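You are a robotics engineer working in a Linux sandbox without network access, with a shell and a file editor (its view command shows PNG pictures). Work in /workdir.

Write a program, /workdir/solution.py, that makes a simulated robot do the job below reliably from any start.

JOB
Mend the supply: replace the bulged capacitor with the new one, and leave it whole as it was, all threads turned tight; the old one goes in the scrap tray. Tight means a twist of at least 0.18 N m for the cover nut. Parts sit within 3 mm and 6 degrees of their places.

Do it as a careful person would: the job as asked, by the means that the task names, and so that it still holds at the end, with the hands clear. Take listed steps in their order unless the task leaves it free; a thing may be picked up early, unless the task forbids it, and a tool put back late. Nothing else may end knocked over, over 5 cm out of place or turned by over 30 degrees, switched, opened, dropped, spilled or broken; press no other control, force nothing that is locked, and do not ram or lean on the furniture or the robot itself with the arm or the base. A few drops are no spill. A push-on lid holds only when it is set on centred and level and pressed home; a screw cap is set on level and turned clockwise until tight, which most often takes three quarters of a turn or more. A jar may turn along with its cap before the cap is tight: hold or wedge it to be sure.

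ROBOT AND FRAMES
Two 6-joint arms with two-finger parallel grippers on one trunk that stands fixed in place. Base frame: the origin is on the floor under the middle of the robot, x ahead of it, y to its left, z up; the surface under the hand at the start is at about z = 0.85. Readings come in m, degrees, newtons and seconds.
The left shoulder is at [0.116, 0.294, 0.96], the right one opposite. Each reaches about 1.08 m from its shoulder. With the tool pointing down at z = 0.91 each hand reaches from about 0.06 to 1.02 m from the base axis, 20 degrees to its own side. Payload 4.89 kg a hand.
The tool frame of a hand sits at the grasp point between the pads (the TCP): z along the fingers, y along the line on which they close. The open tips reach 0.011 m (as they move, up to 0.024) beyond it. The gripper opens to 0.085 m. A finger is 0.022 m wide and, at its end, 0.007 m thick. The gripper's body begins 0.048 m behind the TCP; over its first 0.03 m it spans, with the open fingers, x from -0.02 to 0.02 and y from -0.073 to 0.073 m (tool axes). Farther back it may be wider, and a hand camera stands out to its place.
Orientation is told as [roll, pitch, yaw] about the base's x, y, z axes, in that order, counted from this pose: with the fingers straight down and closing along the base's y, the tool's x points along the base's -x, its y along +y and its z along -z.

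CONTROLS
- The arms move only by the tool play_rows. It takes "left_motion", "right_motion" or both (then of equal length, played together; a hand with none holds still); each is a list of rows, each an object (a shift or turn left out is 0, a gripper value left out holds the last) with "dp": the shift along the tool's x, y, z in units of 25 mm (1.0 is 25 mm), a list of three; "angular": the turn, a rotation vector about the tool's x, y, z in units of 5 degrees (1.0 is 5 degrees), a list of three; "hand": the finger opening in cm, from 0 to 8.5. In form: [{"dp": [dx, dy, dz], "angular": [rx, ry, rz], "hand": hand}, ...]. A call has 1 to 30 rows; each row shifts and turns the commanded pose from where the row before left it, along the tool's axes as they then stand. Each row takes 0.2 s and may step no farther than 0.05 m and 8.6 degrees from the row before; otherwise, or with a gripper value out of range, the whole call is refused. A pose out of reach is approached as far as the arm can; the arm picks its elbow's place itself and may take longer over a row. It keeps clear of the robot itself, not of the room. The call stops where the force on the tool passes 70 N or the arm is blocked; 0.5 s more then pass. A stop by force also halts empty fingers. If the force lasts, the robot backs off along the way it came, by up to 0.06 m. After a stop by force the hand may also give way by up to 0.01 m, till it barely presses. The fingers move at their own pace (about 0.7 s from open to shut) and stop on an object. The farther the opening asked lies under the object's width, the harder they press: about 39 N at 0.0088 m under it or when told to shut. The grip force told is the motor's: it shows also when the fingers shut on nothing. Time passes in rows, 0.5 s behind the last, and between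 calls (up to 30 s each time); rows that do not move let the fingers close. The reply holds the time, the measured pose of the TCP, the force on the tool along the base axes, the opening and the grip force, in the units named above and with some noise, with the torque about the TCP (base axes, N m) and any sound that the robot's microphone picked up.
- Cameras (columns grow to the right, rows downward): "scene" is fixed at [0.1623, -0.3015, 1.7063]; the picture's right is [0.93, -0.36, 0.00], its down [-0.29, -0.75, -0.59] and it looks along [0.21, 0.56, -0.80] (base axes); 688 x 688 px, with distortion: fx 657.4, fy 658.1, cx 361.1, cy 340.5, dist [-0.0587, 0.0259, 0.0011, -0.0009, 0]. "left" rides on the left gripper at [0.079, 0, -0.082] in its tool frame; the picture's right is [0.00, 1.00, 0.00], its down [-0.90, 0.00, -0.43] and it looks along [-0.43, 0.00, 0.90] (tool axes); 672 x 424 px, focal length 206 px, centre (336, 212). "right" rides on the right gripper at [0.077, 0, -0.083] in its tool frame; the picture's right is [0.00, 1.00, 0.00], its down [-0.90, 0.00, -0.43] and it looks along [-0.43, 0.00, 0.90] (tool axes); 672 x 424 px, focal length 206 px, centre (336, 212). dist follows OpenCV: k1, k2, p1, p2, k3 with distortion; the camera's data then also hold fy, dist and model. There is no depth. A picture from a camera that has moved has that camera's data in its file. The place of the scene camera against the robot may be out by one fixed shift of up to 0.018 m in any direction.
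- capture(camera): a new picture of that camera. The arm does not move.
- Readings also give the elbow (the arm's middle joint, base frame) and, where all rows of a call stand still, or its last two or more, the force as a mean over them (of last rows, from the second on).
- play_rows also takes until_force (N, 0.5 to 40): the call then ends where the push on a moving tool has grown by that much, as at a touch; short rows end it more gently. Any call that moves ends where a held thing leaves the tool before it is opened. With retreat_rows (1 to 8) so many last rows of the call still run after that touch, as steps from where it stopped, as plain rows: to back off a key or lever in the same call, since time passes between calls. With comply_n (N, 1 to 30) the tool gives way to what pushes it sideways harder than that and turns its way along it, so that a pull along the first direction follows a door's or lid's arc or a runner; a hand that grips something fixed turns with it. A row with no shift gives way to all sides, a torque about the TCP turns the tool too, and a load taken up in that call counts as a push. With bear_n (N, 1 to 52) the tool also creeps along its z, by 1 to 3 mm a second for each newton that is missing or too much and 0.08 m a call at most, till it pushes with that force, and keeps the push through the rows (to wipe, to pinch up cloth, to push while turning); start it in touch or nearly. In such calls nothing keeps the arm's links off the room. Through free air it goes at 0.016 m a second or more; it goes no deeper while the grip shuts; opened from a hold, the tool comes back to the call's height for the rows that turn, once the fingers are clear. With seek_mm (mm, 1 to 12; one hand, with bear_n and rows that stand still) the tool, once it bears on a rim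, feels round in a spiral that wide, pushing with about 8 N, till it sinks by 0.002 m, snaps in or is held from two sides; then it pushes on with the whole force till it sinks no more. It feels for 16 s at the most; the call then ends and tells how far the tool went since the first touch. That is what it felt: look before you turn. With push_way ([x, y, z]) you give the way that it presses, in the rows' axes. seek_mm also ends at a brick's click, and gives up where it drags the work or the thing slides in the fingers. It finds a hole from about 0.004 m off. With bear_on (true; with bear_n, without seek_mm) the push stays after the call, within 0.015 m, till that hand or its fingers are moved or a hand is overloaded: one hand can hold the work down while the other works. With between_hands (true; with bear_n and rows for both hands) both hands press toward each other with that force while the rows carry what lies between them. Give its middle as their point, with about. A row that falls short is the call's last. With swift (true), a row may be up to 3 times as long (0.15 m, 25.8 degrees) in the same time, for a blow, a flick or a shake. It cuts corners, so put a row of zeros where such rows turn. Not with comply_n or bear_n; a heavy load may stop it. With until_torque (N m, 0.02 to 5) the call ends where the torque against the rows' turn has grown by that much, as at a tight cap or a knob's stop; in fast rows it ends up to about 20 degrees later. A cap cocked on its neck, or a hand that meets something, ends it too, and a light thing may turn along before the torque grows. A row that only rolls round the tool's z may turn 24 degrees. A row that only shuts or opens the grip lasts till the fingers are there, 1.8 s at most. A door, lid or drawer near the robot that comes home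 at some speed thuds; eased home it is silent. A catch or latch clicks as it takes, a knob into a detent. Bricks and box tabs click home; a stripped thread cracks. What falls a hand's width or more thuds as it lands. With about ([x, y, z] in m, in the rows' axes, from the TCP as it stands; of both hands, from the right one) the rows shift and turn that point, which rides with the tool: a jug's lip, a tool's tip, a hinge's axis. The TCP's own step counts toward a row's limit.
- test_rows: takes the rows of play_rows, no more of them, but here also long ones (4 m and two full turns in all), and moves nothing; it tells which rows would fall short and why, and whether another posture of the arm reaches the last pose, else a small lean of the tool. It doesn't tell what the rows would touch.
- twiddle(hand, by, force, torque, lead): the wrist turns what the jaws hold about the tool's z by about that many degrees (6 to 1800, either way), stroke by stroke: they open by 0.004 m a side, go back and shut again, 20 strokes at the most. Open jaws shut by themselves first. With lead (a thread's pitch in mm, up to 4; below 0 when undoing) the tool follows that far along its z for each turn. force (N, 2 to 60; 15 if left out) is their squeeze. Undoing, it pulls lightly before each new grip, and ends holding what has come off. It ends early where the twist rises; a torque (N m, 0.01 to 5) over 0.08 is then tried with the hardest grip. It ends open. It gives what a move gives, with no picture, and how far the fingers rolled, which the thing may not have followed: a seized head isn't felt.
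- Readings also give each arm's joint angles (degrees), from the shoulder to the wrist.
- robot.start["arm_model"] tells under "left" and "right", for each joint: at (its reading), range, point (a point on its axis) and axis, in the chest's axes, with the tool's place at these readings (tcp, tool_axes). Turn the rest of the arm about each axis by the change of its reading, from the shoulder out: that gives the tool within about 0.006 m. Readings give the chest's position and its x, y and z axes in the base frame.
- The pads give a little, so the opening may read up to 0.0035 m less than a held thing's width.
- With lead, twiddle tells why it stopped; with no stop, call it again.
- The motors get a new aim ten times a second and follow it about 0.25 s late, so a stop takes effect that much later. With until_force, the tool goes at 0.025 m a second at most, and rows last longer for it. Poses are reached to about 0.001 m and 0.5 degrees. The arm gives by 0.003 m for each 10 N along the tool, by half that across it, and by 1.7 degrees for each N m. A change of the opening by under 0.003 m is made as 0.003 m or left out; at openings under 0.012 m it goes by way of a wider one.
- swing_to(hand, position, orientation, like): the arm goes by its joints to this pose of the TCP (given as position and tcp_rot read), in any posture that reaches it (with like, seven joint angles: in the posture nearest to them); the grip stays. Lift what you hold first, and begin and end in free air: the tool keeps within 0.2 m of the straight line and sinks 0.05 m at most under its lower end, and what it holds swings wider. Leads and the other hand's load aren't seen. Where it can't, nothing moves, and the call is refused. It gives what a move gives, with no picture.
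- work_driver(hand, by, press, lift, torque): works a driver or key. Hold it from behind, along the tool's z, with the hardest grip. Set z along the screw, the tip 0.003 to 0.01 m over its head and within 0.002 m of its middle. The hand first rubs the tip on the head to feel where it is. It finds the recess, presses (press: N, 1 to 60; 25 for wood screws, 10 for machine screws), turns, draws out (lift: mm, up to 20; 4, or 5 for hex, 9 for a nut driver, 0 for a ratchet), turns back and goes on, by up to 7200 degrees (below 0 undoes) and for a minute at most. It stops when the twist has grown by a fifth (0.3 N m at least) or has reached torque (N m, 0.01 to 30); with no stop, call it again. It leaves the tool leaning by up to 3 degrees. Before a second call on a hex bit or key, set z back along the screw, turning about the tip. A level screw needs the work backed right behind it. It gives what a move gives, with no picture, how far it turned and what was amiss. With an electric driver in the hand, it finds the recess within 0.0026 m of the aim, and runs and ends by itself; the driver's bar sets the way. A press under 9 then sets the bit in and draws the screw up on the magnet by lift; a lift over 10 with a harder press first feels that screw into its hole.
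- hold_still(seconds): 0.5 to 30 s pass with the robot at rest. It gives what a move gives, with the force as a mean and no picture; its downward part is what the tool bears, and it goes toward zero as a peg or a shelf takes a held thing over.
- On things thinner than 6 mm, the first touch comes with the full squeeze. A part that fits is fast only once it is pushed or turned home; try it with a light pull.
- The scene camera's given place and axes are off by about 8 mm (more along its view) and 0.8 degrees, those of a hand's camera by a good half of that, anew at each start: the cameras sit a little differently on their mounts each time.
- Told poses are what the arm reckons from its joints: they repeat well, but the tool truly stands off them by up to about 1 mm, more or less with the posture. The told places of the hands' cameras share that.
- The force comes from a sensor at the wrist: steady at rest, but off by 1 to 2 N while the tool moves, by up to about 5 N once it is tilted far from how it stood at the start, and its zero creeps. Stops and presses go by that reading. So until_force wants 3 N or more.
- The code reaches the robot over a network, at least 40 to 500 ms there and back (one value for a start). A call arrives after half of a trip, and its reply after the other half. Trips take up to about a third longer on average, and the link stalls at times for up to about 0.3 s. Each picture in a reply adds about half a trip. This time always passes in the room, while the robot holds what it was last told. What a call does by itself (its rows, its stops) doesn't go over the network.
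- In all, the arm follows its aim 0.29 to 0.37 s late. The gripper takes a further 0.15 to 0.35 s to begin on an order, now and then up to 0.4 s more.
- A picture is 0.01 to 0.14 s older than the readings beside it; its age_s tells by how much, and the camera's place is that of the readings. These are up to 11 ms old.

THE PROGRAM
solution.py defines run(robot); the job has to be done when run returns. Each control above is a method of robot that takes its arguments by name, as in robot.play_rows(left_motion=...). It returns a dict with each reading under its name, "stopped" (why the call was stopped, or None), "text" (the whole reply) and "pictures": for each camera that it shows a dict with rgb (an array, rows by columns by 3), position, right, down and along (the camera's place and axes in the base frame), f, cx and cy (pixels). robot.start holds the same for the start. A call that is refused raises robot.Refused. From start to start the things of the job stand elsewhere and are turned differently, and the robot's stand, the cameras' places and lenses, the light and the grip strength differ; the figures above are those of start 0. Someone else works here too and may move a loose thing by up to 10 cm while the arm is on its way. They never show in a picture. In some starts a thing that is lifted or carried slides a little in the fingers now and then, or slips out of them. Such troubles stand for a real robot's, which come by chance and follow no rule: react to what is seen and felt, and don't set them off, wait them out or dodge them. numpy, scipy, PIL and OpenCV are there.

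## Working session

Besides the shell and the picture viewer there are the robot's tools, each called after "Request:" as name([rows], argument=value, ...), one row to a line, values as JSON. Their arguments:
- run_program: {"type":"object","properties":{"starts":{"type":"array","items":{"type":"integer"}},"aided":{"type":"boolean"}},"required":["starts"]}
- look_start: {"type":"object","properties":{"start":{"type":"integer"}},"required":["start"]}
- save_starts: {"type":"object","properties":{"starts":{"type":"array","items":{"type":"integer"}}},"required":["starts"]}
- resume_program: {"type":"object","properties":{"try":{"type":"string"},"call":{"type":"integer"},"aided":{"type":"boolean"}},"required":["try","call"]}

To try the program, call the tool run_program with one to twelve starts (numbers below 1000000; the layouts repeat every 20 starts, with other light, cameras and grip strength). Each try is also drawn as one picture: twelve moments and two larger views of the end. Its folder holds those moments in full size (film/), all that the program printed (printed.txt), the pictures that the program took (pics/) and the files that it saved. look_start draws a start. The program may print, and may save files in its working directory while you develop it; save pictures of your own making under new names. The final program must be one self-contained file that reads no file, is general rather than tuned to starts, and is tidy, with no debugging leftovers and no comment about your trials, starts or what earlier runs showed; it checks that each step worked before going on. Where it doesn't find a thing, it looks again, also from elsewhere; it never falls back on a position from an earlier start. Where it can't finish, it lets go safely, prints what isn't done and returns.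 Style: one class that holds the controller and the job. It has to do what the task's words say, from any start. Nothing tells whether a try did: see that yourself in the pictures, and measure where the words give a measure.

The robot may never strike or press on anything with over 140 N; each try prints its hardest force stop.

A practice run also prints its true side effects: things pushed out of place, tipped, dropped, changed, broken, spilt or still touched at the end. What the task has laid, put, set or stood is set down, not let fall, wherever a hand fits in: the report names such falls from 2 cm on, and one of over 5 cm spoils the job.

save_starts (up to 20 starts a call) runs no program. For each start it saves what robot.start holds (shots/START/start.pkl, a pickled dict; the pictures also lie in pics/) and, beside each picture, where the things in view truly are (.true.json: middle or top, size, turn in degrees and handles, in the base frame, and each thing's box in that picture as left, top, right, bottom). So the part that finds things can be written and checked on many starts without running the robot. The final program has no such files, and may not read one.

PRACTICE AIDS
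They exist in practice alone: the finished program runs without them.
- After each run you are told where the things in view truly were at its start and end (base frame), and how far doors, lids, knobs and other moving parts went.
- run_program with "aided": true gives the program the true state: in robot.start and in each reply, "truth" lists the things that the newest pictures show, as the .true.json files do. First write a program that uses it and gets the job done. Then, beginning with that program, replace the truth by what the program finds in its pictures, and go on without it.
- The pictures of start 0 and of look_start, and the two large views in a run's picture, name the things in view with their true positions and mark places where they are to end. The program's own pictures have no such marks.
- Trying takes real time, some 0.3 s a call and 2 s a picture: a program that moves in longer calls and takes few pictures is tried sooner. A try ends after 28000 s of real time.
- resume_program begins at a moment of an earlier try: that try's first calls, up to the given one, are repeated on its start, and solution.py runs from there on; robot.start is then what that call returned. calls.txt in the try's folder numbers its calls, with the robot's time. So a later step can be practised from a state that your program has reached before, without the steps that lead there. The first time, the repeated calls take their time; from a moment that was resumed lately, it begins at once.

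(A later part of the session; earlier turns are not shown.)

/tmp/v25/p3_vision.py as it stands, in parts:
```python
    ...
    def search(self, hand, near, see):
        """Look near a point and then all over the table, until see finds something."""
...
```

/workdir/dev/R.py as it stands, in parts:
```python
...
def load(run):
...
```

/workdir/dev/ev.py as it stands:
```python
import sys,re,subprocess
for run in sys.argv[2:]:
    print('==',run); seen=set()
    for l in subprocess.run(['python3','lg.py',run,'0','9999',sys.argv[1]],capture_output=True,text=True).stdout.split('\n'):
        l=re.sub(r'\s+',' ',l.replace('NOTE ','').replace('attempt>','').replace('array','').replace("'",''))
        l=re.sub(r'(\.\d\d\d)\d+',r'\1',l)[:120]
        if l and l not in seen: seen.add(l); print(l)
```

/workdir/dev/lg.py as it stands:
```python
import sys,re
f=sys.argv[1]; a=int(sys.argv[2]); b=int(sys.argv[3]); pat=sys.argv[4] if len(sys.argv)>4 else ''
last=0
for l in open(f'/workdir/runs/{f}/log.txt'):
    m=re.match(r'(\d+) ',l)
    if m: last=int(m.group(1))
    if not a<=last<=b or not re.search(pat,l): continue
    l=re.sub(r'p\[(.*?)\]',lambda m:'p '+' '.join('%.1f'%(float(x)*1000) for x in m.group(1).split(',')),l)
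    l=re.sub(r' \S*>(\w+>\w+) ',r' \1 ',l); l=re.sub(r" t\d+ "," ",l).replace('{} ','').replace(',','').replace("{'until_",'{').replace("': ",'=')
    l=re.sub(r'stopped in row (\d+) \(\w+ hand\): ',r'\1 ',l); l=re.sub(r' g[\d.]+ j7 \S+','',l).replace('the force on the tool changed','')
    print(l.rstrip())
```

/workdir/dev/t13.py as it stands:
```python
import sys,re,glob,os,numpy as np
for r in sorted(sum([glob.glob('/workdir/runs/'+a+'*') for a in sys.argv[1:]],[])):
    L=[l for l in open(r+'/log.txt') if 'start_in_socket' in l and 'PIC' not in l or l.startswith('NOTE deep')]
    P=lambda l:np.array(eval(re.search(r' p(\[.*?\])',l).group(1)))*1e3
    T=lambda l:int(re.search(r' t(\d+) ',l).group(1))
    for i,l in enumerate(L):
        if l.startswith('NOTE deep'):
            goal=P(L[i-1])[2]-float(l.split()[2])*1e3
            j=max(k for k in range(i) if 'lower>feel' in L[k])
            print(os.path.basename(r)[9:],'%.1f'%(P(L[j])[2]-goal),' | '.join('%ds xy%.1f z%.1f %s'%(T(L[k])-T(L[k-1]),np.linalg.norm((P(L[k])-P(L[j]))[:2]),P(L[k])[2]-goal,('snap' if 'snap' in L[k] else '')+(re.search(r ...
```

Request:
run_program(starts=[64,65,66,67,68,69], aided=true)

```text
start 64: the program ran to its end; ended at 5408 s after 4585 calls; force stops 0; side effects: none; picture: runs/034_start64/film.png
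truly, at the start (base frame, m): capacitor cover middle [0.416, -0.04, 0.908], turned -90.0 degrees; smoothing capacitor middle [0.416, 0.006, 0.89], turned -90.0 degrees; new capacitor middle [0.343, -0.178, 0.862], turned -16.0 degrees; smoothing capacitor middle [0.416, -0.086, 0.89], turned -90.0 degrees; cover nut middle [0.416, 0.042, 0.928], turned -90.0 degrees; cover nut middle [0.416, -0.122, 0.928], turned -90.0 degrees; bulged capacitor middle [0.416, -0.04, 0.89], turned -90.0 degrees; scrap tray top [0.471, 0.145, 0.854], turned -90.0 degrees; tester cover middle [0.614, -0.178, 0.92], turned to -0.0 degrees (shut 0.0, open 100.0); printer switch middle [0.633, 0.167, 0.913], slid to 0.0 (shut 0.0, open 0.014); tester start key middle [0.608, -0.265, 0.902], slid to -0.0 (shut 0.0, open 0.002); print key middle [0.631, 0.235, 0.907], slid to -0.0 (shut 0.0, open 0.002); tester switch middle [0.605, -0.313, 0.908], slid to 0.0 (shut 0.0, open 0.014); tester dial middle [0.668, -0.275, 0.909], turned to 0.0 degrees (shut 0.0, open 120.0); small foam holder middle [0.501, -0.257, 0.86], turned -77.0 degrees; printer lid middle [0.703, 0.2, 0.908], turned to -0.0 degrees (shut 0.0, open 100.0)
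truly, at the end (base frame, m): capacitor cover middle [0.416, -0.04, 0.908], turned -91.0 degrees; smoothing capacitor middle [0.416, 0.006, 0.89], turned -90.0 degrees; new capacitor middle [0.416, -0.04, 0.89], turned -90.0 degrees; smoothing capacitor middle [0.416, -0.086, 0.89], turned -90.0 degrees; cover nut middle [0.416, 0.042, 0.928], turned -145.0 degrees; bulged capacitor middle [0.471, 0.122, 0.867], turned 0.0 degrees; scrap tray top [0.471, 0.144, 0.854], turned -90.0 degrees; small foam holder middle [0.501, -0.257, 0.86], turned -77.0 degrees; tester cover middle [0.614, -0.178, 0.92], turned to -0.0 degrees (shut 0.0, open 100.0); parts scale tare button middle [0.589, -0.055, 0.869], slid to -0.0 (shut 0.0, open 0.002); tester start key middle [0.608, -0.265, 0.902], slid to -0.0 (shut 0.0, open 0.002); tester switch middle [0.605, -0.313, 0.908], slid to 0.0 (shut 0.0, open 0.014); capacitor tester middle [0.66, -0.24, 0.9], turned -90.0 degrees; scrap tray middle [0.471, 0.144, 0.863], turned -90.0 degrees; parts scale middle [0.675, 0.0, 0.859], turned -90.0 degrees; 1000 microfarad 16 volt radial capacitor middle [0.62, 0.401, 0.86], turned 0.0 degrees
truly, parts that move: tester cover turns from 0 (shut) to 100 (open) degrees: -0 at the start, -0 to -0 on the way, -0 at the end; printer switch slides from 0 (shut) to 14 (open) mm: 0 at the start, 0 to 0 on the way, 0 at the end; tester start key slides from 0 (shut) to 2 (open) mm: -0 at the start, -0 to -0 on the way, -0 at the end; print key slides from 0 (shut) to 2 (open) mm: -0 at the start, -0 to -0 on the way, -0 at the end; tester switch slides from 0 (shut) to 14 (open) mm: 0 at the start, 0 to 0 on the way, 0 at the end; tester dial turns from 0 (shut) to 120 (open) degrees: 0 at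 the start, 0 to 0 on the way, 0 at the end; printer lid turns from 0 (shut) to 100 (open) degrees: -0 at the start, -0 to -0 on the way, -0 at the end; parts scale tare button slides from 0 (shut) to 2 (open) mm: -0 at the start, -0 to -0 on the way, -0 at the end
Trouble: the left nut does not get tight
Trouble: the left nut does not get tight
Trouble: the left nut does not get tight
Trouble: the left nut does not get tight
Trouble: the left nut does not get tight
Trouble: the left nut does not get tight
Trouble: the left nut does not get tight
Trouble: the left nut does not get tight
Not done: screw on the left nut, screw on the right nut, retighten the left nut, retighten the right nut
Traceback (most recent call last):
  File "solution.py", line 1445, in run
    if CHECK: torque_check(m, ["left nut", "right nut"])
              ~~~~~~~~~~~~^^^^^^^^^^^^^^^^^^^^^^^^^^^^^^
  File "solution.py", line 1464, in torque_check
    m.grip_on_stud(name, STROKE); m.twist(name, 45, rate=1.5, until_torque=torque); m.release("right"); m.rise("right", 0.12)
                                                                                    ~~~~~~~~~^^^^^^^^^
  File "solution.py", line 382, in release
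    self.places[held.name] = np.append(self.tool(hand)[:2, 3], self.table)
                ^^^^^^^^^
AttributeError: 'NoneType' object has no attribute 'name'

start 65: the program ran to its end; ended at 5339 s after 4739 calls; force stops 0; side effects: ps worn on the floor; picture: runs/034_start65/film.png
truly, at the start (base frame, m): capacitor cover middle [0.466, -0.04, 0.908], turned -90.0 degrees; smoothing capacitor middle [0.466, 0.006, 0.89], turned -90.0 degrees; new capacitor middle [0.567, -0.188, 0.862], turned -77.0 degrees; smoothing capacitor middle [0.466, -0.086, 0.89], turned -90.0 degrees; cover nut middle [0.466, 0.042, 0.928], turned -90.0 degrees; cover nut middle [0.466, -0.122, 0.928], turned -90.0 degrees; bulged capacitor middle [0.466, -0.04, 0.89], turned -90.0 degrees; scrap tray top [0.496, 0.161, 0.854], turned -99.0 degrees; tester cover middle [0.664, -0.178, 0.92], turned to -0.0 degrees (shut 0.0, open 100.0); tester start key middle [0.658, -0.265, 0.902], slid to -0.0 (shut 0.0, open 0.002); tester switch middle [0.655, -0.313, 0.908], slid to 0.0 (shut 0.0, open 0.014); small foam holder middle [0.494, -0.248, 0.86], turned -74.0 degrees; tester dial middle [0.718, -0.275, 0.909], turned to 0.0 degrees (shut 0.0, open 120.0); printer switch middle [0.683, 0.167, 0.913], slid to 0.0 (shut 0.0, open 0.014); print key middle [0.681, 0.235, 0.907], slid to -0.0 (shut 0.0, open 0.002); capacitor tester middle [0.71, -0.24, 0.9], turned -90.0 degrees
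truly, at the end (base frame, m): capacitor cover middle [0.465, -0.04, 0.908], turned -90.0 degrees; smoothing capacitor middle [0.466, 0.006, 0.89], turned -90.0 degrees; new capacitor middle [0.466, -0.04, 0.89], turned -90.0 degrees; smoothing capacitor middle [0.466, -0.086, 0.89], turned -90.0 degrees; cover nut middle [0.466, 0.042, 0.928], turned -15.0 degrees; cover nut middle [0.577, -0.451, 0.858], turned -18.0 degrees; scrap tray top [0.496, 0.161, 0.854], turned -99.0 degrees; small foam holder middle [0.494, -0.248, 0.86], turned -74.0 degrees; tester cover middle [0.664, -0.178, 0.92], turned to 0.1 degrees (shut 0.0, open 100.0); parts scale tare button middle [0.639, -0.055, 0.869], slid to -0.0 (shut 0.0, open 0.002); tester start key middle [0.658, -0.265, 0.902], slid to -0.0 (shut 0.0, open 0.002); tester switch middle [0.655, -0.313, 0.908], slid to 0.0 (shut 0.0, open 0.014); capacitor tester middle [0.71, -0.24, 0.9], turned -90.0 degrees; tester dial middle [0.718, -0.275, 0.909], turned to 0.0 degrees (shut 0.0, open 120.0); parts scale middle [0.725, 0.0, 0.859], turned -90.0 degrees; scrap tray middle [0.496, 0.161, 0.863], turned -99.0 degrees
truly, parts that move: tester cover turns from 0 (shut) to 100 (open) degrees: -0 at the start, -0 to 0.6 on the way, 0.1 at the end; tester start key slides from 0 (shut) to 2 (open) mm: -0 at the start, -0 to -0 on the way, -0 at the end; tester switch slides from 0 (shut) to 14 (open) mm: 0 at the start, 0 to 0 on the way, 0 at the end; tester dial turns from 0 (shut) to 120 (open) degrees: 0 at the start, 0 to 0 on the way, 0 at the end; printer switch slides from 0 (shut) to 14 (open) mm: 0 at the start, 0 to 0 on the way, 0 at the end; print key slides from 0 (shut) to 2 (open) mm: -0 at the start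, -0 to -0 on the way, -0 at the end; parts scale tare button slides from 0 (shut) to 2 (open) mm: -0 at the start, -0 to -0 on the way, -0 at the end; printer lid turns from 0 (shut) to 100 (open) degrees: -0 at the start, -0 to -0 on the way, -0 at the end
Trouble: the old capacitor slipped out of the left hand
Trouble: something is in the way of the old capacitor
Trouble: the left nut does not get tight
Trouble: the left nut does not get tight
Trouble: the left nut does not get tight
Trouble: the left nut does not get tight
Trouble: the left nut does not get tight
Trouble: the left nut does not get tight
Trouble: the left nut does not get tight
Trouble: the left nut does not get tight
Not done: screw on the left nut, screw on the right nut, retighten the left nut, retighten the right nut
Traceback (most recent call last):
  File "solution.py", line 1445, in run
    if CHECK: torque_check(m, ["left nut", "right nut"])
              ~~~~~~~~~~~~^^^^^^^^^^^^^^^^^^^^^^^^^^^^^^
  File "solution.py", line 1464, in torque_check
    m.grip_on_stud(name, STROKE); m.twist(name, 45, rate=1.5, until_torque=torque); m.release("right"); m.rise("right", 0.12)
                                                                                    ~~~~~~~~~^^^^^^^^^
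  File "solution.py", line 382, in release
    self.places[held.name] = np.append(self.tool(hand)[:2, 3], self.table)
                ^^^^^^^^^
AttributeError: 'NoneType' object has no attribute 'name'

start 66: the program ran to its end; ended at 7043 s after 4623 calls; force stops 0; side effects: none; picture: runs/034_start66/film.png
truly, at the start (base frame, m): capacitor cover middle [0.316, 0.06, 0.908], turned -90.0 degrees; smoothing capacitor middle [0.316, 0.106, 0.89], turned -90.0 degrees; new capacitor middle [0.25, -0.041, 0.862], turned -135.0 degrees; smoothing capacitor middle [0.316, 0.014, 0.89], turned -90.0 degrees; cover nut middle [0.316, 0.142, 0.928], turned -90.0 degrees; cover nut middle [0.316, -0.022, 0.928], turned -90.0 degrees; bulged capacitor middle [0.316, 0.06, 0.89], turned -90.0 degrees; scrap tray top [0.358, 0.311, 0.854], turned -114.0 degrees; tester cover middle [0.514, -0.078, 0.92], turned to -0.0 degrees (shut 0.0, open 100.0); 1000 microfarad 16 volt radial capacitor middle [0.52, 0.501, 0.86], turned 0.0 degrees; 1000 microfarad 16 volt radial capacitor middle [0.52, 0.475, 0.86], turned 8.0 degrees; reject tray middle [0.52, 0.475, 0.861], turned -90.0 degrees; 1000 microfarad 16 volt radial capacitor middle [0.52, 0.449, 0.86], turned 16.0 degrees; print key middle [0.531, 0.335, 0.907], slid to -0.0 (shut 0.0, open 0.002); rubber stamp middle [0.64, 0.6, 0.889], turned -90.0 degrees; tester start key middle [0.508, -0.165, 0.902], slid to -0.0 (shut 0.0, open 0.002)
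truly, at the end (base frame, m): capacitor cover middle [0.316, 0.06, 0.908], turned -91.0 degrees; smoothing capacitor middle [0.316, 0.106, 0.89], turned -90.0 degrees; new capacitor middle [0.316, 0.06, 0.89], turned -90.0 degrees; smoothing capacitor middle [0.316, 0.014, 0.89], turned -90.0 degrees; cover nut middle [0.316, 0.142, 0.928], turned -160.0 degrees; bulged capacitor middle [0.354, 0.303, 0.867], turned -23.0 degrees; scrap tray top [0.358, 0.31, 0.854], turned -114.0 degrees; small foam holder middle [0.314, -0.138, 0.86], turned -69.0 degrees; tester cover middle [0.514, -0.078, 0.92], turned to -0.0 degrees (shut 0.0, open 100.0); parts scale tare button middle [0.489, 0.045, 0.869], slid to -0.0 (shut 0.0, open 0.002); tester start key middle [0.508, -0.165, 0.902], slid to -0.0 (shut 0.0, open 0.002); tester switch middle [0.505, -0.213, 0.908], slid to 0.0 (shut 0.0, open 0.014); print key middle [0.531, 0.335, 0.907], slid to -0.0 (shut 0.0, open 0.002); 1000 microfarad 16 volt radial capacitor middle [0.52, 0.475, 0.86], turned 8.0 degrees; 1000 microfarad 16 volt radial capacitor middle [0.52, 0.501, 0.86], turned 0.0 degrees; 1000 microfarad 16 volt radial capacitor middle [0.52, 0.449, 0.86], turned 16.0 degrees
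truly, parts that move: tester cover turns from 0 (shut) to 100 (open) degrees: -0 at the start, -0 to -0 on the way, -0 at the end; print key slides from 0 (shut) to 2 (open) mm: -0 at the start, -0 to -0 on the way, -0 at the end; tester start key slides from 0 (shut) to 2 (open) mm: -0 at the start, -0 to -0 on the way, -0 at the end; tester switch slides from 0 (shut) to 14 (open) mm: 0 at the start, 0 to 0 on the way, 0 at the end; printer switch slides from 0 (shut) to 14 (open) mm: 0 at the start, 0 to 0 on the way, 0 at the end; printer lid turns from 0 (shut) to 100 (open) degrees: -0 at the start, -0 to -0 on the way, -0 at the end; parts scale tare button slides from 0 (shut) to 2 (open) mm: -0 at the start, -0 to -0 on the way, -0 at the end; tester dial turns from 0 (shut) to 120 (open) degrees: 0 at the start, 0 to 0 on the way, 0 at the end
Trouble: the left nut does not get tight
Trouble: the left nut does not get tight
Trouble: the left nut does not get tight
Trouble: the left nut does not get tight
Trouble: the left nut does not get tight
Trouble: the left nut does not get tight
Trouble: the left nut does not get tight
Trouble: the left nut does not get tight
Not done: screw on the left nut, screw on the right nut, retighten the left nut, retighten the right nut
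Traceback (most recent call last):
  File "solution.py", line 1445, in run
    if CHECK: torque_check(m, ["left nut", "right nut"])
              ~~~~~~~~~~~~^^^^^^^^^^^^^^^^^^^^^^^^^^^^^^
  File "solution.py", line 1464, in torque_check
    m.grip_on_stud(name, STROKE); m.twist(name, 45, rate=1.5, until_torque=torque); m.release("right"); m.rise("right", 0.12)
                                                                                    ~~~~~~~~~^^^^^^^^^
  File "solution.py", line 382, in release
    self.places[held.name] = np.append(self.tool(hand)[:2, 3], self.table)
                ^^^^^^^^^
AttributeError: 'NoneType' object has no attribute 'name'

start 67: the program ran to its end; ended at 6366 s after 4751 calls; force stops 0; side effects: none; picture: runs/034_start67/film.png
truly, at the start (base frame, m): capacitor cover middle [0.366, 0.01, 0.908], turned -90.0 degrees; smoothing capacitor middle [0.366, 0.056, 0.89], turned -90.0 degrees; new capacitor middle [0.369, -0.213, 0.862], turned -53.0 degrees; smoothing capacitor middle [0.366, -0.036, 0.89], turned -90.0 degrees; cover nut middle [0.366, 0.092, 0.928], turned -90.0 degrees; cover nut middle [0.366, -0.072, 0.928], turned -90.0 degrees; bulged capacitor middle [0.366, 0.01, 0.89], turned -90.0 degrees; scrap tray top [0.348, 0.245, 0.854], turned -74.0 degrees; printer switch middle [0.583, 0.217, 0.913], slid to 0.0 (shut 0.0, open 0.014); print key middle [0.581, 0.285, 0.907], slid to -0.0 (shut 0.0, open 0.002); tester switch middle [0.555, -0.263, 0.908], slid to 0.0 (shut 0.0, open 0.014); tester start key middle [0.558, -0.215, 0.902], slid to -0.0 (shut 0.0, open 0.002); tester cover middle [0.564, -0.128, 0.92], turned to -0.0 degrees (shut 0.0, open 100.0); tester dial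 middle [0.618, -0.225, 0.909], turned to 0.0 degrees (shut 0.0, open 120.0); printer lid middle [0.653, 0.25, 0.908], turned to -0.0 degrees (shut 0.0, open 100.0); label printer middle [0.611, 0.25, 0.877], turned -90.0 degrees
truly, at the end (base frame, m): capacitor cover middle [0.366, 0.01, 0.908], turned -90.0 degrees; smoothing capacitor middle [0.366, 0.056, 0.89], turned -90.0 degrees; new capacitor middle [0.366, 0.01, 0.89], turned -90.0 degrees; smoothing capacitor middle [0.366, -0.036, 0.89], turned -90.0 degrees; cover nut middle [0.366, 0.092, 0.928], turned -138.0 degrees; bulged capacitor middle [0.337, 0.221, 0.867], turned 13.0 degrees; scrap tray top [0.348, 0.244, 0.854], turned -74.0 degrees; small foam holder middle [0.324, -0.167, 0.86], turned -78.0 degrees; tester cover middle [0.564, -0.128, 0.92], turned to -0.0 degrees (shut 0.0, open 100.0); parts scale tare button middle [0.539, -0.005, 0.869], slid to -0.0 (shut 0.0, open 0.002); tester start key middle [0.558, -0.215, 0.902], slid to -0.0 (shut 0.0, open 0.002); tester switch middle [0.555, -0.263, 0.908], slid to 0.0 (shut 0.0, open 0.014); capacitor tester middle [0.61, -0.19, 0.9], turned -90.0 degrees; parts scale middle [0.625, 0.05, 0.859], turned -90.0 degrees; 1000 microfarad 16 volt radial capacitor middle [0.57, 0.451, 0.86], turned 0.0 degrees; 1000 microfarad 16 volt radial capacitor middle [0.57, 0.425, 0.86], turned 8.0 degrees
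truly, parts that move: printer switch slides from 0 (shut) to 14 (open) mm: 0 at the start, 0 to 0 on the way, 0 at the end; print key slides from 0 (shut) to 2 (open) mm: -0 at the start, -0 to -0 on the way, -0 at the end; tester switch slides from 0 (shut) to 14 (open) mm: 0 at the start, 0 to 0 on the way, 0 at the end; tester start key slides from 0 (shut) to 2 (open) mm: -0 at the start, -0 to -0 on the way, -0 at the end; tester cover turns from 0 (shut) to 100 (open) degrees: -0 at the start, -0 to -0 on the way, -0 at the end; tester dial turns from 0 (shut) to 120 (open) degrees: 0 at the start, 0 to 0 on the way, 0 at the end; printer lid turns from 0 (shut) to 100 (open) degrees: -0 at the start, -0 to -0 on the way, -0 at the end; parts scale tare button slides from 0 (shut) to 2 (open) mm: -0 at the start, -0 to -0 on the way, -0 at the end
Trouble: the left nut slipped out of the right hand
Trouble: the cover slipped out of the right hand
Trouble: the left nut does not get tight
Trouble: the left nut does not get tight
Trouble: the left nut does not get tight
Trouble: the left nut does not get tight
Trouble: the left nut does not get tight
Trouble: the left nut does not get tight
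Trouble: the left nut does not get tight
Trouble: the left nut does not get tight
Not done: screw on the left nut, screw on the right nut, retighten the left nut, retighten the right nut
Traceback (most recent call last):
  File "solution.py", line 1445, in run
    if CHECK: torque_check(m, ["left nut", "right nut"])
              ~~~~~~~~~~~~^^^^^^^^^^^^^^^^^^^^^^^^^^^^^^
  File "solution.py", line 1464, in torque_check
    m.grip_on_stud(name, STROKE); m.twist(name, 45, rate=1.5, until_torque=torque); m.release("right"); m.rise("right", 0.12)
                                                                                    ~~~~~~~~~^^^^^^^^^
  File "solution.py", line 382, in release
    self.places[held.name] = np.append(self.tool(hand)[:2, 3], self.table)
                ^^^^^^^^^
AttributeError: 'NoneType' object has no attribute 'name'

start 68: the program ran to its end; ended at 6114 s after 4593 calls; force stops 0; side effects: none; picture: runs/034_start68/film.png
truly, at the start (base frame, m): capacitor cover middle [0.466, 0.01, 0.908], turned -90.0 degrees; smoothing capacitor middle [0.466, 0.056, 0.89], turned -90.0 degrees; new capacitor middle [0.456, -0.234, 0.862], turned 175.0 degrees; smoothing capacitor middle [0.466, -0.036, 0.89], turned -90.0 degrees; cover nut middle [0.466, 0.092, 0.928], turned -90.0 degrees; cover nut middle [0.466, -0.072, 0.928], turned -90.0 degrees; bulged capacitor middle [0.466, 0.01, 0.89], turned -90.0 degrees; scrap tray top [0.463, 0.216, 0.854], turned -74.0 degrees; tester cover middle [0.664, -0.128, 0.92], turned to -0.0 degrees (shut 0.0, open 100.0); printer switch middle [0.683, 0.217, 0.913], slid to 0.0 (shut 0.0, open 0.014); tester start key middle [0.658, -0.215, 0.902], slid to -0.0 (shut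 0.0, open 0.002); tester switch middle [0.655, -0.263, 0.908], slid to 0.0 (shut 0.0, open 0.014); small foam holder middle [0.566, -0.202, 0.86], turned -117.0 degrees; print key middle [0.681, 0.285, 0.907], slid to -0.0 (shut 0.0, open 0.002); scrap tray middle [0.463, 0.216, 0.863], turned -74.0 degrees; tester dial middle [0.718, -0.225, 0.909], turned to 0.0 degrees (shut 0.0, open 120.0)
truly, at the end (base frame, m): capacitor cover middle [0.465, 0.009, 0.908], turned -90.0 degrees; smoothing capacitor middle [0.466, 0.056, 0.89], turned -90.0 degrees; new capacitor middle [0.466, 0.01, 0.89], turned -90.0 degrees; smoothing capacitor middle [0.466, -0.036, 0.89], turned -90.0 degrees; cover nut middle [0.466, 0.092, 0.928], turned -153.0 degrees; bulged capacitor middle [0.467, 0.198, 0.867], turned 16.0 degrees; scrap tray top [0.463, 0.215, 0.854], turned -74.0 degrees; small foam holder middle [0.566, -0.202, 0.86], turned -117.0 degrees; tester cover middle [0.664, -0.128, 0.92], turned to -0.0 degrees (shut 0.0, open 100.0); parts scale tare button middle [0.639, -0.005, 0.869], slid to -0.0 (shut 0.0, open 0.002); tester start key middle [0.658, -0.215, 0.902], slid to -0.0 (shut 0.0, open 0.002); tester switch middle [0.655, -0.263, 0.908], slid to 0.0 (shut 0.0, open 0.014); capacitor tester middle [0.71, -0.19, 0.9], turned -90.0 degrees; parts scale middle [0.725, 0.05, 0.859], turned -90.0 degrees; scrap tray middle [0.463, 0.215, 0.863], turned -74.0 degrees; 1000 microfarad 16 volt radial capacitor middle [0.67, 0.451, 0.86], turned 0.0 degrees
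truly, parts that move: tester cover turns from 0 (shut) to 100 (open) degrees: -0 at the start, -0 to -0 on the way, -0 at the end; printer switch slides from 0 (shut) to 14 (open) mm: 0 at the start, 0 to 0 on the way, 0 at the end; tester start key slides from 0 (shut) to 2 (open) mm: -0 at the start, -0 to -0 on the way, -0 at the end; tester switch slides from 0 (shut) to 14 (open) mm: 0 at the start, 0 to 0 on the way, 0 at the end; print key slides from 0 (shut) to 2 (open) mm: -0 at the start, -0 to -0 on the way, -0 at the end; tester dial turns from 0 (shut) to 120 (open) degrees: 0 at the start, 0 to 0 on the way, 0 at the end; parts scale tare button slides from 0 (shut) to 2 (open) mm: -0 at the start, -0 to -0 on the way, -0 at the end; printer lid turns from 0 (shut) to 100 (open) degrees: -0 at the start, -0 to -0 on the way, -0 at the end
Trouble: the left nut does not get tight
Trouble: the left nut does not get tight
Trouble: the left nut does not get tight
Trouble: the left nut does not get tight
Trouble: the left nut does not get tight
Trouble: the left nut does not get tight
Trouble: the left nut does not get tight
Trouble: the left nut does not get tight
Not done: screw on the left nut, screw on the right nut, retighten the left nut, retighten the right nut
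Traceback (most recent call last):
  File "solution.py", line 1445, in run
    if CHECK: torque_check(m, ["left nut", "right nut"])
              ~~~~~~~~~~~~^^^^^^^^^^^^^^^^^^^^^^^^^^^^^^
  File "solution.py", line 1464, in torque_check
    m.grip_on_stud(name, STROKE); m.twist(name, 45, rate=1.5, until_torque=torque); m.release("right"); m.rise("right", 0.12)
                                                                                    ~~~~~~~~~^^^^^^^^^
  File "solution.py", line 382, in release
    self.places[held.name] = np.append(self.tool(hand)[:2, 3], self.table)
                ^^^^^^^^^
AttributeError: 'NoneType' object has no attribute 'name'

start 69: the program ran to its end; ended at 6312 s after 4608 calls; force stops 0; side effects: none; picture: runs/034_start69/film.png
truly, at the start (base frame, m): capacitor cover middle [0.516, -0.04, 0.908], turned -90.0 degrees; new capacitor middle [0.609, -0.204, 0.862], turned 147.0 degrees; cover nut middle [0.516, 0.042, 0.928], turned -90.0 degrees; cover nut middle [0.516, -0.122, 0.928], turned -90.0 degrees; scrap tray top [0.526, 0.169, 0.854], turned -90.0 degrees; scrap tray middle [0.526, 0.169, 0.863], turned -90.0 degrees; small foam holder middle [0.492, -0.238, 0.86], turned -109.0 degrees; tester cover middle [0.714, -0.178, 0.92], turned to -0.0 degrees (shut 0.0, open 100.0); printer switch middle [0.733, 0.167, 0.913], slid to 0.0 (shut 0.0, open 0.014); print key middle [0.731, 0.235, 0.907], slid to -0.0 (shut 0.0, open 0.002); tester start key middle [0.708, -0.265, 0.902], slid to -0.0 (shut 0.0, open 0.002); tester switch middle [0.705, -0.313, 0.908], slid to 0.0 (shut 0.0, open 0.014); tester dial middle [0.768, -0.275, 0.909], turned to 0.0 degrees (shut 0.0, open 120.0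); label printer middle [0.761, 0.2, 0.877], turned -90.0 degrees; printer lid middle [0.803, 0.2, 0.908], turned to -0.0 degrees (shut 0.0, open 100.0); 1000 microfarad 16 volt radial capacitor middle [0.72, 0.349, 0.86], turned 16.0 degrees
truly, at the end (base frame, m): capacitor cover middle [0.516, -0.041, 0.908], turned -90.0 degrees; smoothing capacitor middle [0.516, 0.006, 0.89], turned -90.0 degrees; new capacitor middle [0.516, -0.04, 0.89], turned -90.0 degrees; smoothing capacitor middle [0.516, -0.086, 0.89], turned -90.0 degrees; cover nut middle [0.516, 0.042, 0.928], turned 21.0 degrees; bulged capacitor middle [0.538, 0.184, 0.867], turned -3.0 degrees; scrap tray top [0.526, 0.17, 0.854], turned -90.0 degrees; small foam holder middle [0.492, -0.238, 0.86], turned -109.0 degrees; tester cover middle [0.714, -0.178, 0.92], turned to -0.0 degrees (shut 0.0, open 100.0); parts scale tare button middle [0.689, -0.055, 0.869], slid to -0.0 (shut 0.0, open 0.002); tester start key middle [0.708, -0.265, 0.902], slid to -0.0 (shut 0.0, open 0.002); tester switch middle [0.705, -0.313, 0.908], slid to 0.0 (shut 0.0, open 0.014); capacitor tester middle [0.76, -0.24, 0.9], turned -90.0 degrees; tester dial middle [0.768, -0.275, 0.909], turned to 0.0 degrees (shut 0.0, open 120.0); parts scale middle [0.775, 0.0, 0.859], turned -90.0 degrees; scrap tray middle [0.526, 0.17, 0.863], turned -90.0 degrees
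truly, parts that move: tester cover turns from 0 (shut) to 100 (open) degrees: -0 at the start, -0 to -0 on the way, -0 at the end; printer switch slides from 0 (shut) to 14 (open) mm: 0 at the start, 0 to 0 on the way, 0 at the end; print key slides from 0 (shut) to 2 (open) mm: -0 at the start, -0 to -0 on the way, -0 at the end; tester start key slides from 0 (shut) to 2 (open) mm: -0 at the start, -0 to -0 on the way, -0 at the end; tester switch slides from 0 (shut) to 14 (open) mm: 0 at the start, 0 to 0 on the way, 0 at the end; tester dial turns from 0 (shut) to 120 (open) degrees: 0 at the start, 0 to 0 on the way, 0 at the end; printer lid turns from 0 (shut) to 100 (open) degrees: -0 at the start, -0 to -0 on the way, -0 at the end; parts scale tare button slides from 0 (shut) to 2 (open) mm: -0 at the start, -0 to -0 on the way, -0 at the end
Trouble: the left nut does not get tight
Trouble: the left nut does not get tight
Trouble: the left nut does not get tight
Trouble: the left nut does not get tight
Trouble: the left nut does not get tight
Trouble: the left nut does not get tight
Trouble: the left nut does not get tight
Trouble: the left nut does not get tight
Not done: screw on the left nut, screw on the right nut, retighten the left nut, retighten the right nut
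Traceback (most recent call last):
  File "solution.py", line 1445, in run
    if CHECK: torque_check(m, ["left nut", "right nut"])
              ~~~~~~~~~~~~^^^^^^^^^^^^^^^^^^^^^^^^^^^^^^
  File "solution.py", line 1464, in torque_check
    m.grip_on_stud(name, STROKE); m.twist(name, 45, rate=1.5, until_torque=torque); m.release("right"); m.rise("right", 0.12)
                                                                                    ~~~~~~~~~^^^^^^^^^
  File "solution.py", line 382, in release
    self.places[held.name] = np.append(self.tool(hand)[:2, 3], self.table)
                ^^^^^^^^^
AttributeError: 'NoneType' object has no attribute 'name'
```

```bash
cd /workdir/dev; grep -n "tighten" ../runs/034_start64/log.txt | sed -e 's/attempt>put_on_nut>tighten>//' | awk 'NR>=16 && NR<=75' | sed -E 's/ p\[[^]]*\]//; s/ w0[^j]*/ /' | cut -c1-170; python3 t13.py 034
```

```text
302:272 t553 r regrip>grasp>shut_on>fingers {} r[0.3, -0.1, -177.0] F[0.8, -0.2, -0.5] M[-0.08, 0.09, 0.04] j7 -143.8  
303:273 t557 r twist {'until_torque': 0.12} r[0.1, 0.0, -105.0] F[-0.1, 0.9, -0.1] M[-0.09, -0.01, -0.01] j7 144.2  
304:274 t562 r regrip {} r[0.0, -0.2, -177.2] F[-0.1, 0.2, 0.1] M[-0.02, -0.03, 0.01] j7 -143.8  
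305:275 t564 r regrip>grasp>shut_on>fingers {} r[0.1, -0.2, -176.6] F[0.3, -0.9, 0.4] M[-0.06, 0.0, 0.02] j7 -144.3  
306:276 t569 r twist {'until_torque': 0.12} r[0.1, -0.2, -104.9] F[0.4, 0.3, 0.1] M[-0.01, 0.0, -0.02] j7 144.1  
307:277 t574 r regrip {} r[0.0, -0.1, -176.8] F[0.1, 0.1, -0.4] M[-0.03, 0.02, 0.02] j7 -144.1  
308:278 t575 r regrip>grasp>shut_on>fingers {} r[0.1, -0.1, -176.8] F[0.3, -1.3, 0.4] M[-0.03, 0.09, 0.02] j7 -144.1  
309:279 t577 r twist {'until_torque': 0.12} r[0.1, 0.0, 48.3] F[0.2, -0.1, 0.2] M[0.16, 0.12, -0.25] j7 -9.2 STOP stopped in row 8 (right hand): the torque grew by the am
310:280 t580 r regrip {} r[0.2, -0.2, -176.1] F[-0.5, 0.4, -0.2] M[-0.06, -0.06, 0.01] j7 -144.8  
311:281 t581 r regrip>grasp>shut_on>fingers {} r[0.2, -0.1, -176.1] F[-0.3, 0.9, -0.5] M[-0.2, -0.01, 0.04] j7 -144.7  
312:282 t582 r wind_up>twist {} r[0.2, -0.2, -178.8] F[-0.1, -0.1, 0.0] M[-0.07, 0.09, 0.22] j7 -142.0  
313:283 t583 r wind_up {'seconds': 0.5} r[0.2, -0.1, -179.1] F[0.6, 1.1, -0.3] M[0.0, -0.01, 0.18] j7 -141.8  
314:284 t584 r wind_up>twist {} r[0.2, -0.2, 178.4] F[-1.2, 0.2, -0.8] M[0.04, -0.15, 0.31] j7 -139.3  
315:285 t585 r wind_up {'seconds': 0.5} r[0.1, -0.2, 178.1] F[-1.5, -0.9, 0.6] M[-0.07, 0.0, 0.14] j7 -139.0  
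316:286 t586 r wind_up>twist {} r[0.1, -0.2, 175.5] F[-0.1, 0.6, 0.3] M[-0.14, 0.0, 0.34] j7 -136.4  
317:287 t587 r wind_up {'seconds': 0.5} r[0.1, -0.2, 175.2] F[-0.9, -0.8, 1.4] M[-0.03, 0.0, 0.11] j7 -136.1  
318:288 t588 r wind_up>twist {} r[0.1, -0.2, 172.7] F[0.1, -0.5, 0.2] M[0.04, 0.07, 0.35] j7 -133.6  
319:289 t589 r wind_up {'seconds': 0.5} r[0.1, -0.2, 172.3] F[-0.4, -0.6, 0.1] M[0.24, -0.13, 0.15] j7 -133.2  
320:290 t590 r wind_up>twist {} r[0.1, -0.2, 169.5] F[0.2, 0.4, -0.3] M[-0.09, 0.01, 0.43] j7 -130.4  
321:291 t591 r wind_up {'seconds': 0.5} r[0.1, -0.2, 169.0] F[-0.4, -0.4, 0.8] M[-0.23, 0.15, 0.19] j7 -130.0  
322:292 t593 r wind_up>twist {} r[0.0, -0.2, 166.2] F[-0.8, -0.8, -0.4] M[-0.11, 0.13, 0.19] j7 -127.1  
323:293 t594 r wind_up {'seconds': 0.5} r[0.1, -0.2, 166.1] F[1.7, 1.9, -0.4] M[-0.08, 0.0, 0.2] j7 -127.0  
324:294 t595 r wind_up>twist {} r[0.1, -0.2, 163.7] F[0.9, 0.0, -0.7] M[-0.17, 0.19, 0.33] j7 -124.6  
325:295 t596 r wind_up {'seconds': 0.5} r[0.1, -0.1, 163.3] F[1.1, 0.9, -0.7] M[-0.28, 0.22, 0.16] j7 -124.2  
326:296 t597 r wind_up>twist {} r[0.1, -0.2, 160.5] F[0.1, 1.4, -0.4] M[-0.31, 0.01, 0.41] j7 -121.5  
327:297 t598 r wind_up {'seconds': 0.5} r[0.1, -0.2, 160.1] F[-2.2, -0.8, 0.6] M[0.04, -0.15, 0.15] j7 -121.1  
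328:298 t599 r wind_up>twist {} r[0.1, -0.1, 157.7] F[0.4, 1.1, -1.4] M[-0.18, 0.07, 0.45] j7 -118.7  
329:299 t600 r wind_up {'seconds': 0.5} r[0.1, -0.1, 157.3] F[-1.9, -1.3, -0.4] M[-0.01, 0.02, 0.19] j7 -118.3  
330:300 t601 r wind_up>twist {} r[0.1, -0.1, 154.8] F[0.1, 0.7, -0.7] M[-0.11, -0.05, 0.43] j7 -115.7  
331:301 t602 r wind_up {'seconds': 0.5} r[0.1, -0.2, 154.3] F[-1.3, -0.2, 0.9] M[-0.31, 0.12, 0.18] j7 -115.2  
332:302 t603 r wind_up>twist {} r[0.1, -0.2, 151.6] F[-0.8, -1.5, 0.7] M[0.16, 0.0, 0.28] j7 -112.6  
333:303 t604 r wind_up {'seconds': 0.5} r[0.1, -0.2, 151.4] F[-1.3, -2.3, 0.3] M[0.24, 0.03, 0.14] j7 -112.3  
334:304 t606 r wind_up>twist {} r[0.1, 0.0, 148.2] F[-0.5, -0.9, -1.4] M[-0.1, 0.11, 0.16] j7 -109.0  
335:305 t607 r wind_up {'seconds': 0.5} r[0.0, 0.0, 148.0] F[-1.5, -1.6, -1.7] M[0.0, 0.03, 0.07] j7 -108.9  
336:306 t608 r wind_up>twist {} r[0.1, 0.0, 145.4] F[-0.4, -0.7, -4.5] M[0.06, -0.04, 0.26] j7 -106.3  
337:307 t609 r wind_up {'seconds': 0.5} r[0.0, 0.0, 145.2] F[1.1, 0.1, -5.4] M[-0.04, 0.06, 0.08] j7 -106.1  
338:308 t610 r wind_up>twist {} r[0.1, 0.0, 142.4] F[0.3, -0.1, -3.5] M[-0.05, 0.09, 0.23] j7 -103.3  
339:309 t611 r wind_up {'seconds': 0.5} r[0.1, 0.0, 142.2] F[-0.6, -1.6, -2.6] M[0.14, -0.03, 0.14] j7 -103.1  
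340:310 t612 r wind_up>twist {} r[0.1, 0.0, 139.3] F[0.6, 1.2, -4.2] M[-0.21, 0.09, 0.29] j7 -100.2  
341:311 t613 r wind_up {'seconds': 0.5} r[0.1, 0.0, 139.0] F[-1.0, -0.5, -2.8] M[0.0, 0.0, 0.13] j7 -99.9  
342:312 t614 r wind_up>twist {} r[0.1, -0.1, 136.5] F[0.0, 0.5, -4.1] M[-0.1, 0.06, 0.33] j7 -97.5  
343:313 t615 r wind_up {'seconds': 0.5} r[0.1, -0.1, 136.2] F[0.5, 1.1, -5.7] M[0.1, -0.13, 0.16] j7 -97.2  
344:314 t616 r wind_up>twist {} r[0.1, -0.1, 133.6] F[-0.4, 0.0, -3.3] M[-0.09, -0.03, 0.43] j7 -94.5  
345:315 t617 r wind_up {'seconds': 0.5} r[0.1, -0.1, 133.1] F[-0.5, -0.1, -3.5] M[0.16, -0.19, 0.17] j7 -94.1  
346:316 t618 r wind_up>twist {} r[0.1, -0.1, 130.7] F[-1.0, -0.4, -3.5] M[0.02, -0.1, 0.41] j7 -91.6  
347:317 t619 r wind_up {'seconds': 0.5} r[0.1, -0.1, 130.4] F[-1.8, -0.9, -2.0] M[0.08, -0.22, 0.19] j7 -91.3  
348:318 t620 r wind_up>twist {} r[0.2, -0.1, 127.4] F[0.0, -0.7, -4.4] M[0.11, 0.0, 0.4] j7 -88.4  
349:319 t621 r wind_up {'seconds': 0.5} r[0.2, -0.1, 127.0] F[-1.6, -1.7, -2.7] M[0.24, -0.16, 0.18] j7 -88.0  
350:320 t622 r wind_up>twist {} r[0.1, -0.1, 124.5] F[-0.4, -0.9, -3.3] M[-0.03, 0.02, 0.34] j7 -85.5  
351:321 t623 r wind_up {'seconds': 0.5} r[0.1, -0.1, 124.2] F[0.7, -0.3, -5.0] M[0.07, -0.05, 0.19] j7 -85.2  
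352:322 t626 r regrip {} r[-0.2, 0.1, -176.5] F[0.5, -0.3, 0.1] M[0.02, 0.09, 0.03] j7 -144.5  
353:323 t628 r regrip>grasp>shut_on>fingers {} r[-0.1, 0.1, -176.5] F[0.5, 1.8, 0.1] M[-0.02, 0.06, 0.11] j7 -144.5  
354:324 t628 r twist {'until_torque': 0.12} r[-0.1, 0.1, -177.5] F[1.0, 0.6, -0.1] M[-0.04, 0.12, -0.39] j7 -143.5 STOP stopped in row 2 (right hand): the torque grew by 
355:325 t630 r regrip {} r[-0.1, 0.1, -176.2] F[0.2, 0.9, 0.0] M[-0.13, 0.04, 0.0] j7 -144.7  
356:326 t631 r regrip>press {} r[-0.1, 0.1, -176.2] F[0.2, 0.8, -0.3] M[-0.13, 0.03, 0.0] j7 -144.7  
357:327 t632 r regrip>grasp>shut_on>fingers {} r[-0.1, 0.1, -176.7] F[-0.6, 0.0, 1.1] M[-0.19, 0.11, -0.02] j7 -144.2  
358:328 t633 r wind_up>twist {} r[-0.1, 0.1, -178.8] F[0.5, 0.1, -0.2] M[-0.16, 0.02, 0.26] j7 -142.1  
359:329 t634 r wind_up {'seconds': 0.5} r[-0.1, 0.1, -179.0] F[0.6, 0.9, 0.2] M[-0.11, -0.02, 0.21] j7 -141.9  
360:330 t635 r wind_up>twist {} r[-0.1, 0.1, 178.2] F[1.3, 0.5, -0.4] M[-0.13, 0.17, 0.37] j7 -139.1  
361:331 t636 r wind_up {'seconds': 0.5} r[-0.1, 0.2, 177.9] F[1.8, 1.6, -0.5] M[-0.37, 0.19, 0.22] j7 -138.8  
64 -1.6 2s xy0.1 z-3.9  | 2s xy0.3 z-7.6 snap
65 -0.4 2s xy0.3 z-1.9  | 7s xy1.6 z-1.5 it sank and  | 3s xy1.2 z-10.5 snap
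66 -0.6 3s xy0.4 z-1.5  | 17s xy0.8 z-4.1  | 2s xy0.3 z-7.4 snap
67 -1.1 3s xy0.6 z-1.4  | 11s xy3.5 z-4.5 it sank and  | 3s xy2.8 z-7.5 snap
68 -0.9 2s xy0.4 z-2.1  | 3s xy0.4 z-7.8 snap
69 2.5 3s xy0.6 z0.7  | 17s xy1.4 z-3.2  | 2s xy0.8 z-7.0 snap
```

```bash
cd /workdir/dev; cat > t14.py <<'E'
import pickle,sys,numpy as np
d=pickle.load(open('/workdir/runs/'+sys.argv[1]+'/rec.pkl','rb'))
rec=d['rec']; i0=next(i for i,r in enumerate(rec) if 'wind_up' in r['where'])
for r in rec[i0-3:i0+int(sys.argv[2])]:
    o=r['o']; t=[x for x in o.get('truth') or [] if x['name']=='cover nut']
    print(r['n'],r['name'][:4],r['where'][-14:],o['right_joint angles'][6],o['right_moment'][2],o['right_gripper_force'],[(x.get('turn',x.get('yaw'))) for x in t])
E
python3 t14.py 034_start64 16; ls ../runs/034_start64 | head; ls ../runs/034_start64/pics | wc -l; df -h /workdir | tail -1; python3 ev.py 'TROUBLE|tray|rests|loose|brown' 034_start65 | head -30
```

```text
279 play >tighten>twist -9.2 -0.25 35.0 [-31.0, -21.0]
280 play tighten>regrip -144.8 0.01 0.1 [-31.0, -21.0]
281 play hut_on>fingers -144.7 0.04 34.9 [-31.0, -21.0]
282 play >wind_up>twist -142.0 0.22 35.3 [-33.0, -21.0]
283 hold ighten>wind_up -141.8 0.18 34.8 [-34.0, -21.0]
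284 play >wind_up>twist -139.3 0.31 34.5 [-36.0, -21.0]
285 hold ighten>wind_up -139.0 0.14 34.8 [-36.0, -21.0]
286 play >wind_up>twist -136.4 0.34 34.9 [-39.0, -21.0]
287 hold ighten>wind_up -136.1 0.11 35.1 [-39.0, -21.0]
288 play >wind_up>twist -133.6 0.35 34.8 [-41.0, -21.0]
289 hold ighten>wind_up -133.2 0.15 34.4 [-41.0, -21.0]
290 play >wind_up>twist -130.4 0.43 35.2 [-44.0, -21.0]
291 hold ighten>wind_up -130.0 0.19 34.7 [-44.0, -21.0]
292 play >wind_up>twist -127.1 0.19 34.7 [-46.0, -21.0]
293 hold ighten>wind_up -127.0 0.2 34.9 [-46.0, -21.0]
294 play >wind_up>twist -124.6 0.33 34.7 [-48.0, -21.0]
295 hold ighten>wind_up -124.2 0.16 34.7 [-48.0, -21.0]
296 play >wind_up>twist -121.5 0.41 34.7 [-50.0, -21.0]
297 hold ighten>wind_up -121.1 0.15 34.8 [-50.0, -21.0]
calls.txt
film
film.png
log.txt
pics
printed.txt
rec.pkl
solution.py
148
/dev/vda        252G  4.9G   77G   6% /
== 034_start65
130 l travel>move p 542.3 179.9 985.8 r[0.2 0.2 0.1] F[-0.4 0.2 0.6] M[-0.04 -0.07 0.02] w0.085
131 PIC left scrap_old>find_tray>search>look_down_on>look
tray 0
brown 0.182 -0.004
139 l rise>move p 465.9 -42.3 986.0 r[0.0 0.4 -90.0] F[0.8 -0.1 0.5] M[0.01 0.09 0.0] w0.0 STOP 3 the held thing left th
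TROUBLE the old capacitor slipped out of the left hand
142 l travel>move p 572.0 160.6 985.0 r[0.1 0.0 0.0] F[0.7 0.4 0.9] M[-0.08 0.1 0.01] w0.085
143 PIC left scrap_old>find_tray>search>look_down_on>look
brown 0.069 0.0
rests old capacitor 0.244 0.011 90 [469.814 -34.735 873.656] 90.0
rests old capacitor 0.142 0.023 90 [489.905 31.665 885.656] 0.0
rests old capacitor 0.18 0.0 90 [ 487.911 -153.371 862.656] 0.0
rests old capacitor 0.202 0.0 90 [ 448.903 -152.357 862.656] 0.0
rests old capacitor 0.192 0.011 90 [469.678 -45.431 873.656] 90.0
rests old capacitor 0.328 0.0 90 [ 565.891 -184.458 862.656] 105.0
loose old capacitor (104.999 ([ 0. -0. 0.])) 0.031 0
202 l travel>move p 566.0 -184.2 986.5 r[-0.1 0.0 105.1] F[0.4 -0.7 0.1] M[0.08 0.04 0.01] w0.039
203 l travel>move p 566.2 -184.1 931.7 r[0.0 -0.2 105.0] F[0.3 0.1 1.2] M[-0.04 0.0 0.02] w0.039
204 l reach>feel {force=4.0} p 565.3 -185.0 888.5 r[0.0 -0.2 105.0] F[-0.9 -0.3 0.9] M[0.05 -0.08 0.03] w0.039 STOP 20
TROUBLE something is in the way of the old capacitor
209 l travel>move p 572.9 160.4 985.7 r[0.1 0.1 -0.1] F[0.3 0.1 0.9] M[-0.06 0.01 0.02] w0.085
210 PIC left scrap_old>find_tray>search>look_down_on>look
brown 0.070 -0.002
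rests old capacitor 0.142 0.0 90 [ 521.864 -147.427 862.656] 15.0
rests old capacitor 0.366 0.0 90 [ 565.893 -183.466 862.656] 105.0
loose old capacitor (-75.0 ([ 0. -0. 0.])) 0.031 0
231 l travel>move p 566.2 -184.3 985.6 r[0.2 0.0 -74.7] F[1.0 -0.2 0.7] M[0.03 0.13 0.0] w0.039
232 l travel>move p 566.1 -183.2 932.4 r[0.1 0.1 -75.0] F[0.2 0.3 1.3] M[-0.07 0.0 0.01] w0.039
233 l reach>feel {force=4.0} p 565.2 -184.2 885.7 r[0.4 -0.1 -75.1] F[-0.1 -0.2 0.4] M[0.01 -0.01 -0.01] w0.039 STOP 20
```

```bash
cd /workdir/dev; for s in 64 65 66 67 68 69; do python3 - $s <<'E'
import sys,re
L=[l for l in open('/workdir/runs/034_start%s/log.txt'%sys.argv[1]) if 'wind_up' in l][:40]
M=[eval(re.search(r' M(\[.*?\])',l).group(1))[2] for l in L]
g=re.search(r' g(\S+)',L[0]).group(1)
print(sys.argv[1],g,'move',' '.join('%d'%round(m*100) for m in M[0::2]));print('        rest',' '.join('%d'%round(m*100) for m in M[1::2]))
E
done; cat R.py; cat lg.py
```

```text
64 35.3 move 22 31 34 35 43 19 33 41 45 43 28 16 26 23 29 33 43 41 40 34
        rest 18 14 11 15 19 20 16 15 19 18 14 7 8 14 13 16 17 19 18 19
65 40.3 move 21 12 24 30 33 29 32 28 16 24 26 32 34 40 47 49 44 43 42 37
        rest -1 15 5 13 10 17 9 20 3 5 8 6 14 17 19 23 23 11 21 16
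66 33.4 move 19 25 25 25 29 27 24 28 26 32 40 38 13 38 33 29 29 26 18 26
        rest 14 10 13 8 5 13 10 5 13 10 17 12 10 15 19 6 7 8 7 9
67 41.4 move 17 24 24 29 27 29 26 28 34 41 18 44 44 47 40 39 32 28 20 20
        rest 13 7 14 11 13 10 6 12 7 16 12 28 19 18 12 17 8 6 -1 3
68 40.8 move 28 36 37 39 38 38 42 43 41 39 31 19 18 26 33 41 36 39 31 27
        rest 19 20 12 14 16 16 19 21 17 22 9 13 3 8 15 16 15 14 19 10
69 39.5 move 18 21 23 23 27 17 18 23 25 28 28 30 36 33 23 24 23 22 23 36
        rest 6 6 5 4 8 9 0 3 4 11 15 11 20 8 13 4 6 4 9 12
import glob, json, time, pickle, sys, os, re
os.chdir('/workdir/dev')
exec(''.join(open(f).read() for f in ('p1_head.py','p2_motion.py','p3_vision.py','p4_job.py')))
import v0
from PIL import Image
np.set_printoptions(precision=2,suppress=True,linewidth=200)
def load(run):
    d=pickle.load(open(f'../runs/{run}/rec.pkl','rb')); s=int(run.split('start')[1])
    st=pickle.load(open(f'../shots/{s%20}/start.pkl','rb'))
    m=Mender(SimpleNamespace(start=st)); m.__dict__.update(d['m']); m.truth0=d['truth']; m.rec=d['rec']
    fs=[f for f in sorted(glob.glob(f'../runs/{run}/pics/*.png'),key=lambda f:int(os.path.basename(f).split('_')[0])) if not os.path.basename(f).startswith('000')]
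    caps=[r for r in d['rec'] if r['name']=='capture']
    assert len(fs)==len(caps),(len(fs),len(caps))
    P=[SimpleNamespace(n=r['n'],where=r['where'],hand=r['hand'],file=f,truth=r['o'].get('truth')) for r,f in zip(caps,fs)]
    return m,P
def view(m,p): return m.make_view(p.hand,v0.load(p.file))
def toolat(m,n,h):
    r=[r for r in m.rec if r['n']<=n and r['name']!='capture'][-1]; m.state.update(r['o']); return m.tool(h)
def crop(v,uv,half=45,s=4,draw=()):
    u,w=int(uv[0]),int(uv[1]); im=cv2.copyMakeBorder(v.rgb,half,half,half,half,0)[w:w+2*half,u:u+2*half]
    im=cv2.resize(im,None,fx=s,fy=s,interpolation=cv2.INTER_CUBIC)
    for pts,col in draw:
        for q in (np.atleast_2d(pts)-[u-half,w-half]+.5)*s: cv2.circle(im,(int(q[0]),int(q[1])),1,col,-1)
    return im
def tile(ims,cols,out='m2.png',labels=None):
    ims=[np.ascontiguousarray(i) for i in ims]
    if labels:
        for i,l in zip(ims,labels): cv2.putText(i,str(l),(3,12),0,.42,(255,0,255),1)
    while len(ims)%cols: ims.append(ims[0]*0)
    Image.fromarray(np.vstack([np.hstack(ims[i:i+cols]) for i in range(0,len(ims),cols)]).astype(np.uint8)).save(out)
def show6(T): return np.r_[T[:3,3]*1e3,Rotation.from_matrix(T[:3,:3]).as_rotvec(degrees=True)]
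import sys,re
f=sys.argv[1]; a=int(sys.argv[2]); b=int(sys.argv[3]); pat=sys.argv[4] if len(sys.argv)>4 else ''
last=0
for l in open(f'/workdir/runs/{f}/log.txt'):
    m=re.match(r'(\d+) ',l)
    if m: last=int(m.group(1))
    if not a<=last<=b or not re.search(pat,l): continue
    l=re.sub(r'p\[(.*?)\]',lambda m:'p '+' '.join('%.1f'%(float(x)*1000) for x in m.group(1).split(',')),l)
    l=re.sub(r' \S*>(\w+>\w+) ',r' \1 ',l); l=re.sub(r" t\d+ "," ",l).replace('{} ','').replace(',','').replace("{'until_",'{').replace("': ",'=')
    l=re.sub(r'stopped in row (\d+) \(\w+ hand\): ',r'\1 ',l); l=re.sub(r' g[\d.]+ j7 \S+','',l).replace('the force on the tool changed','')
    print(l.rstrip())
```

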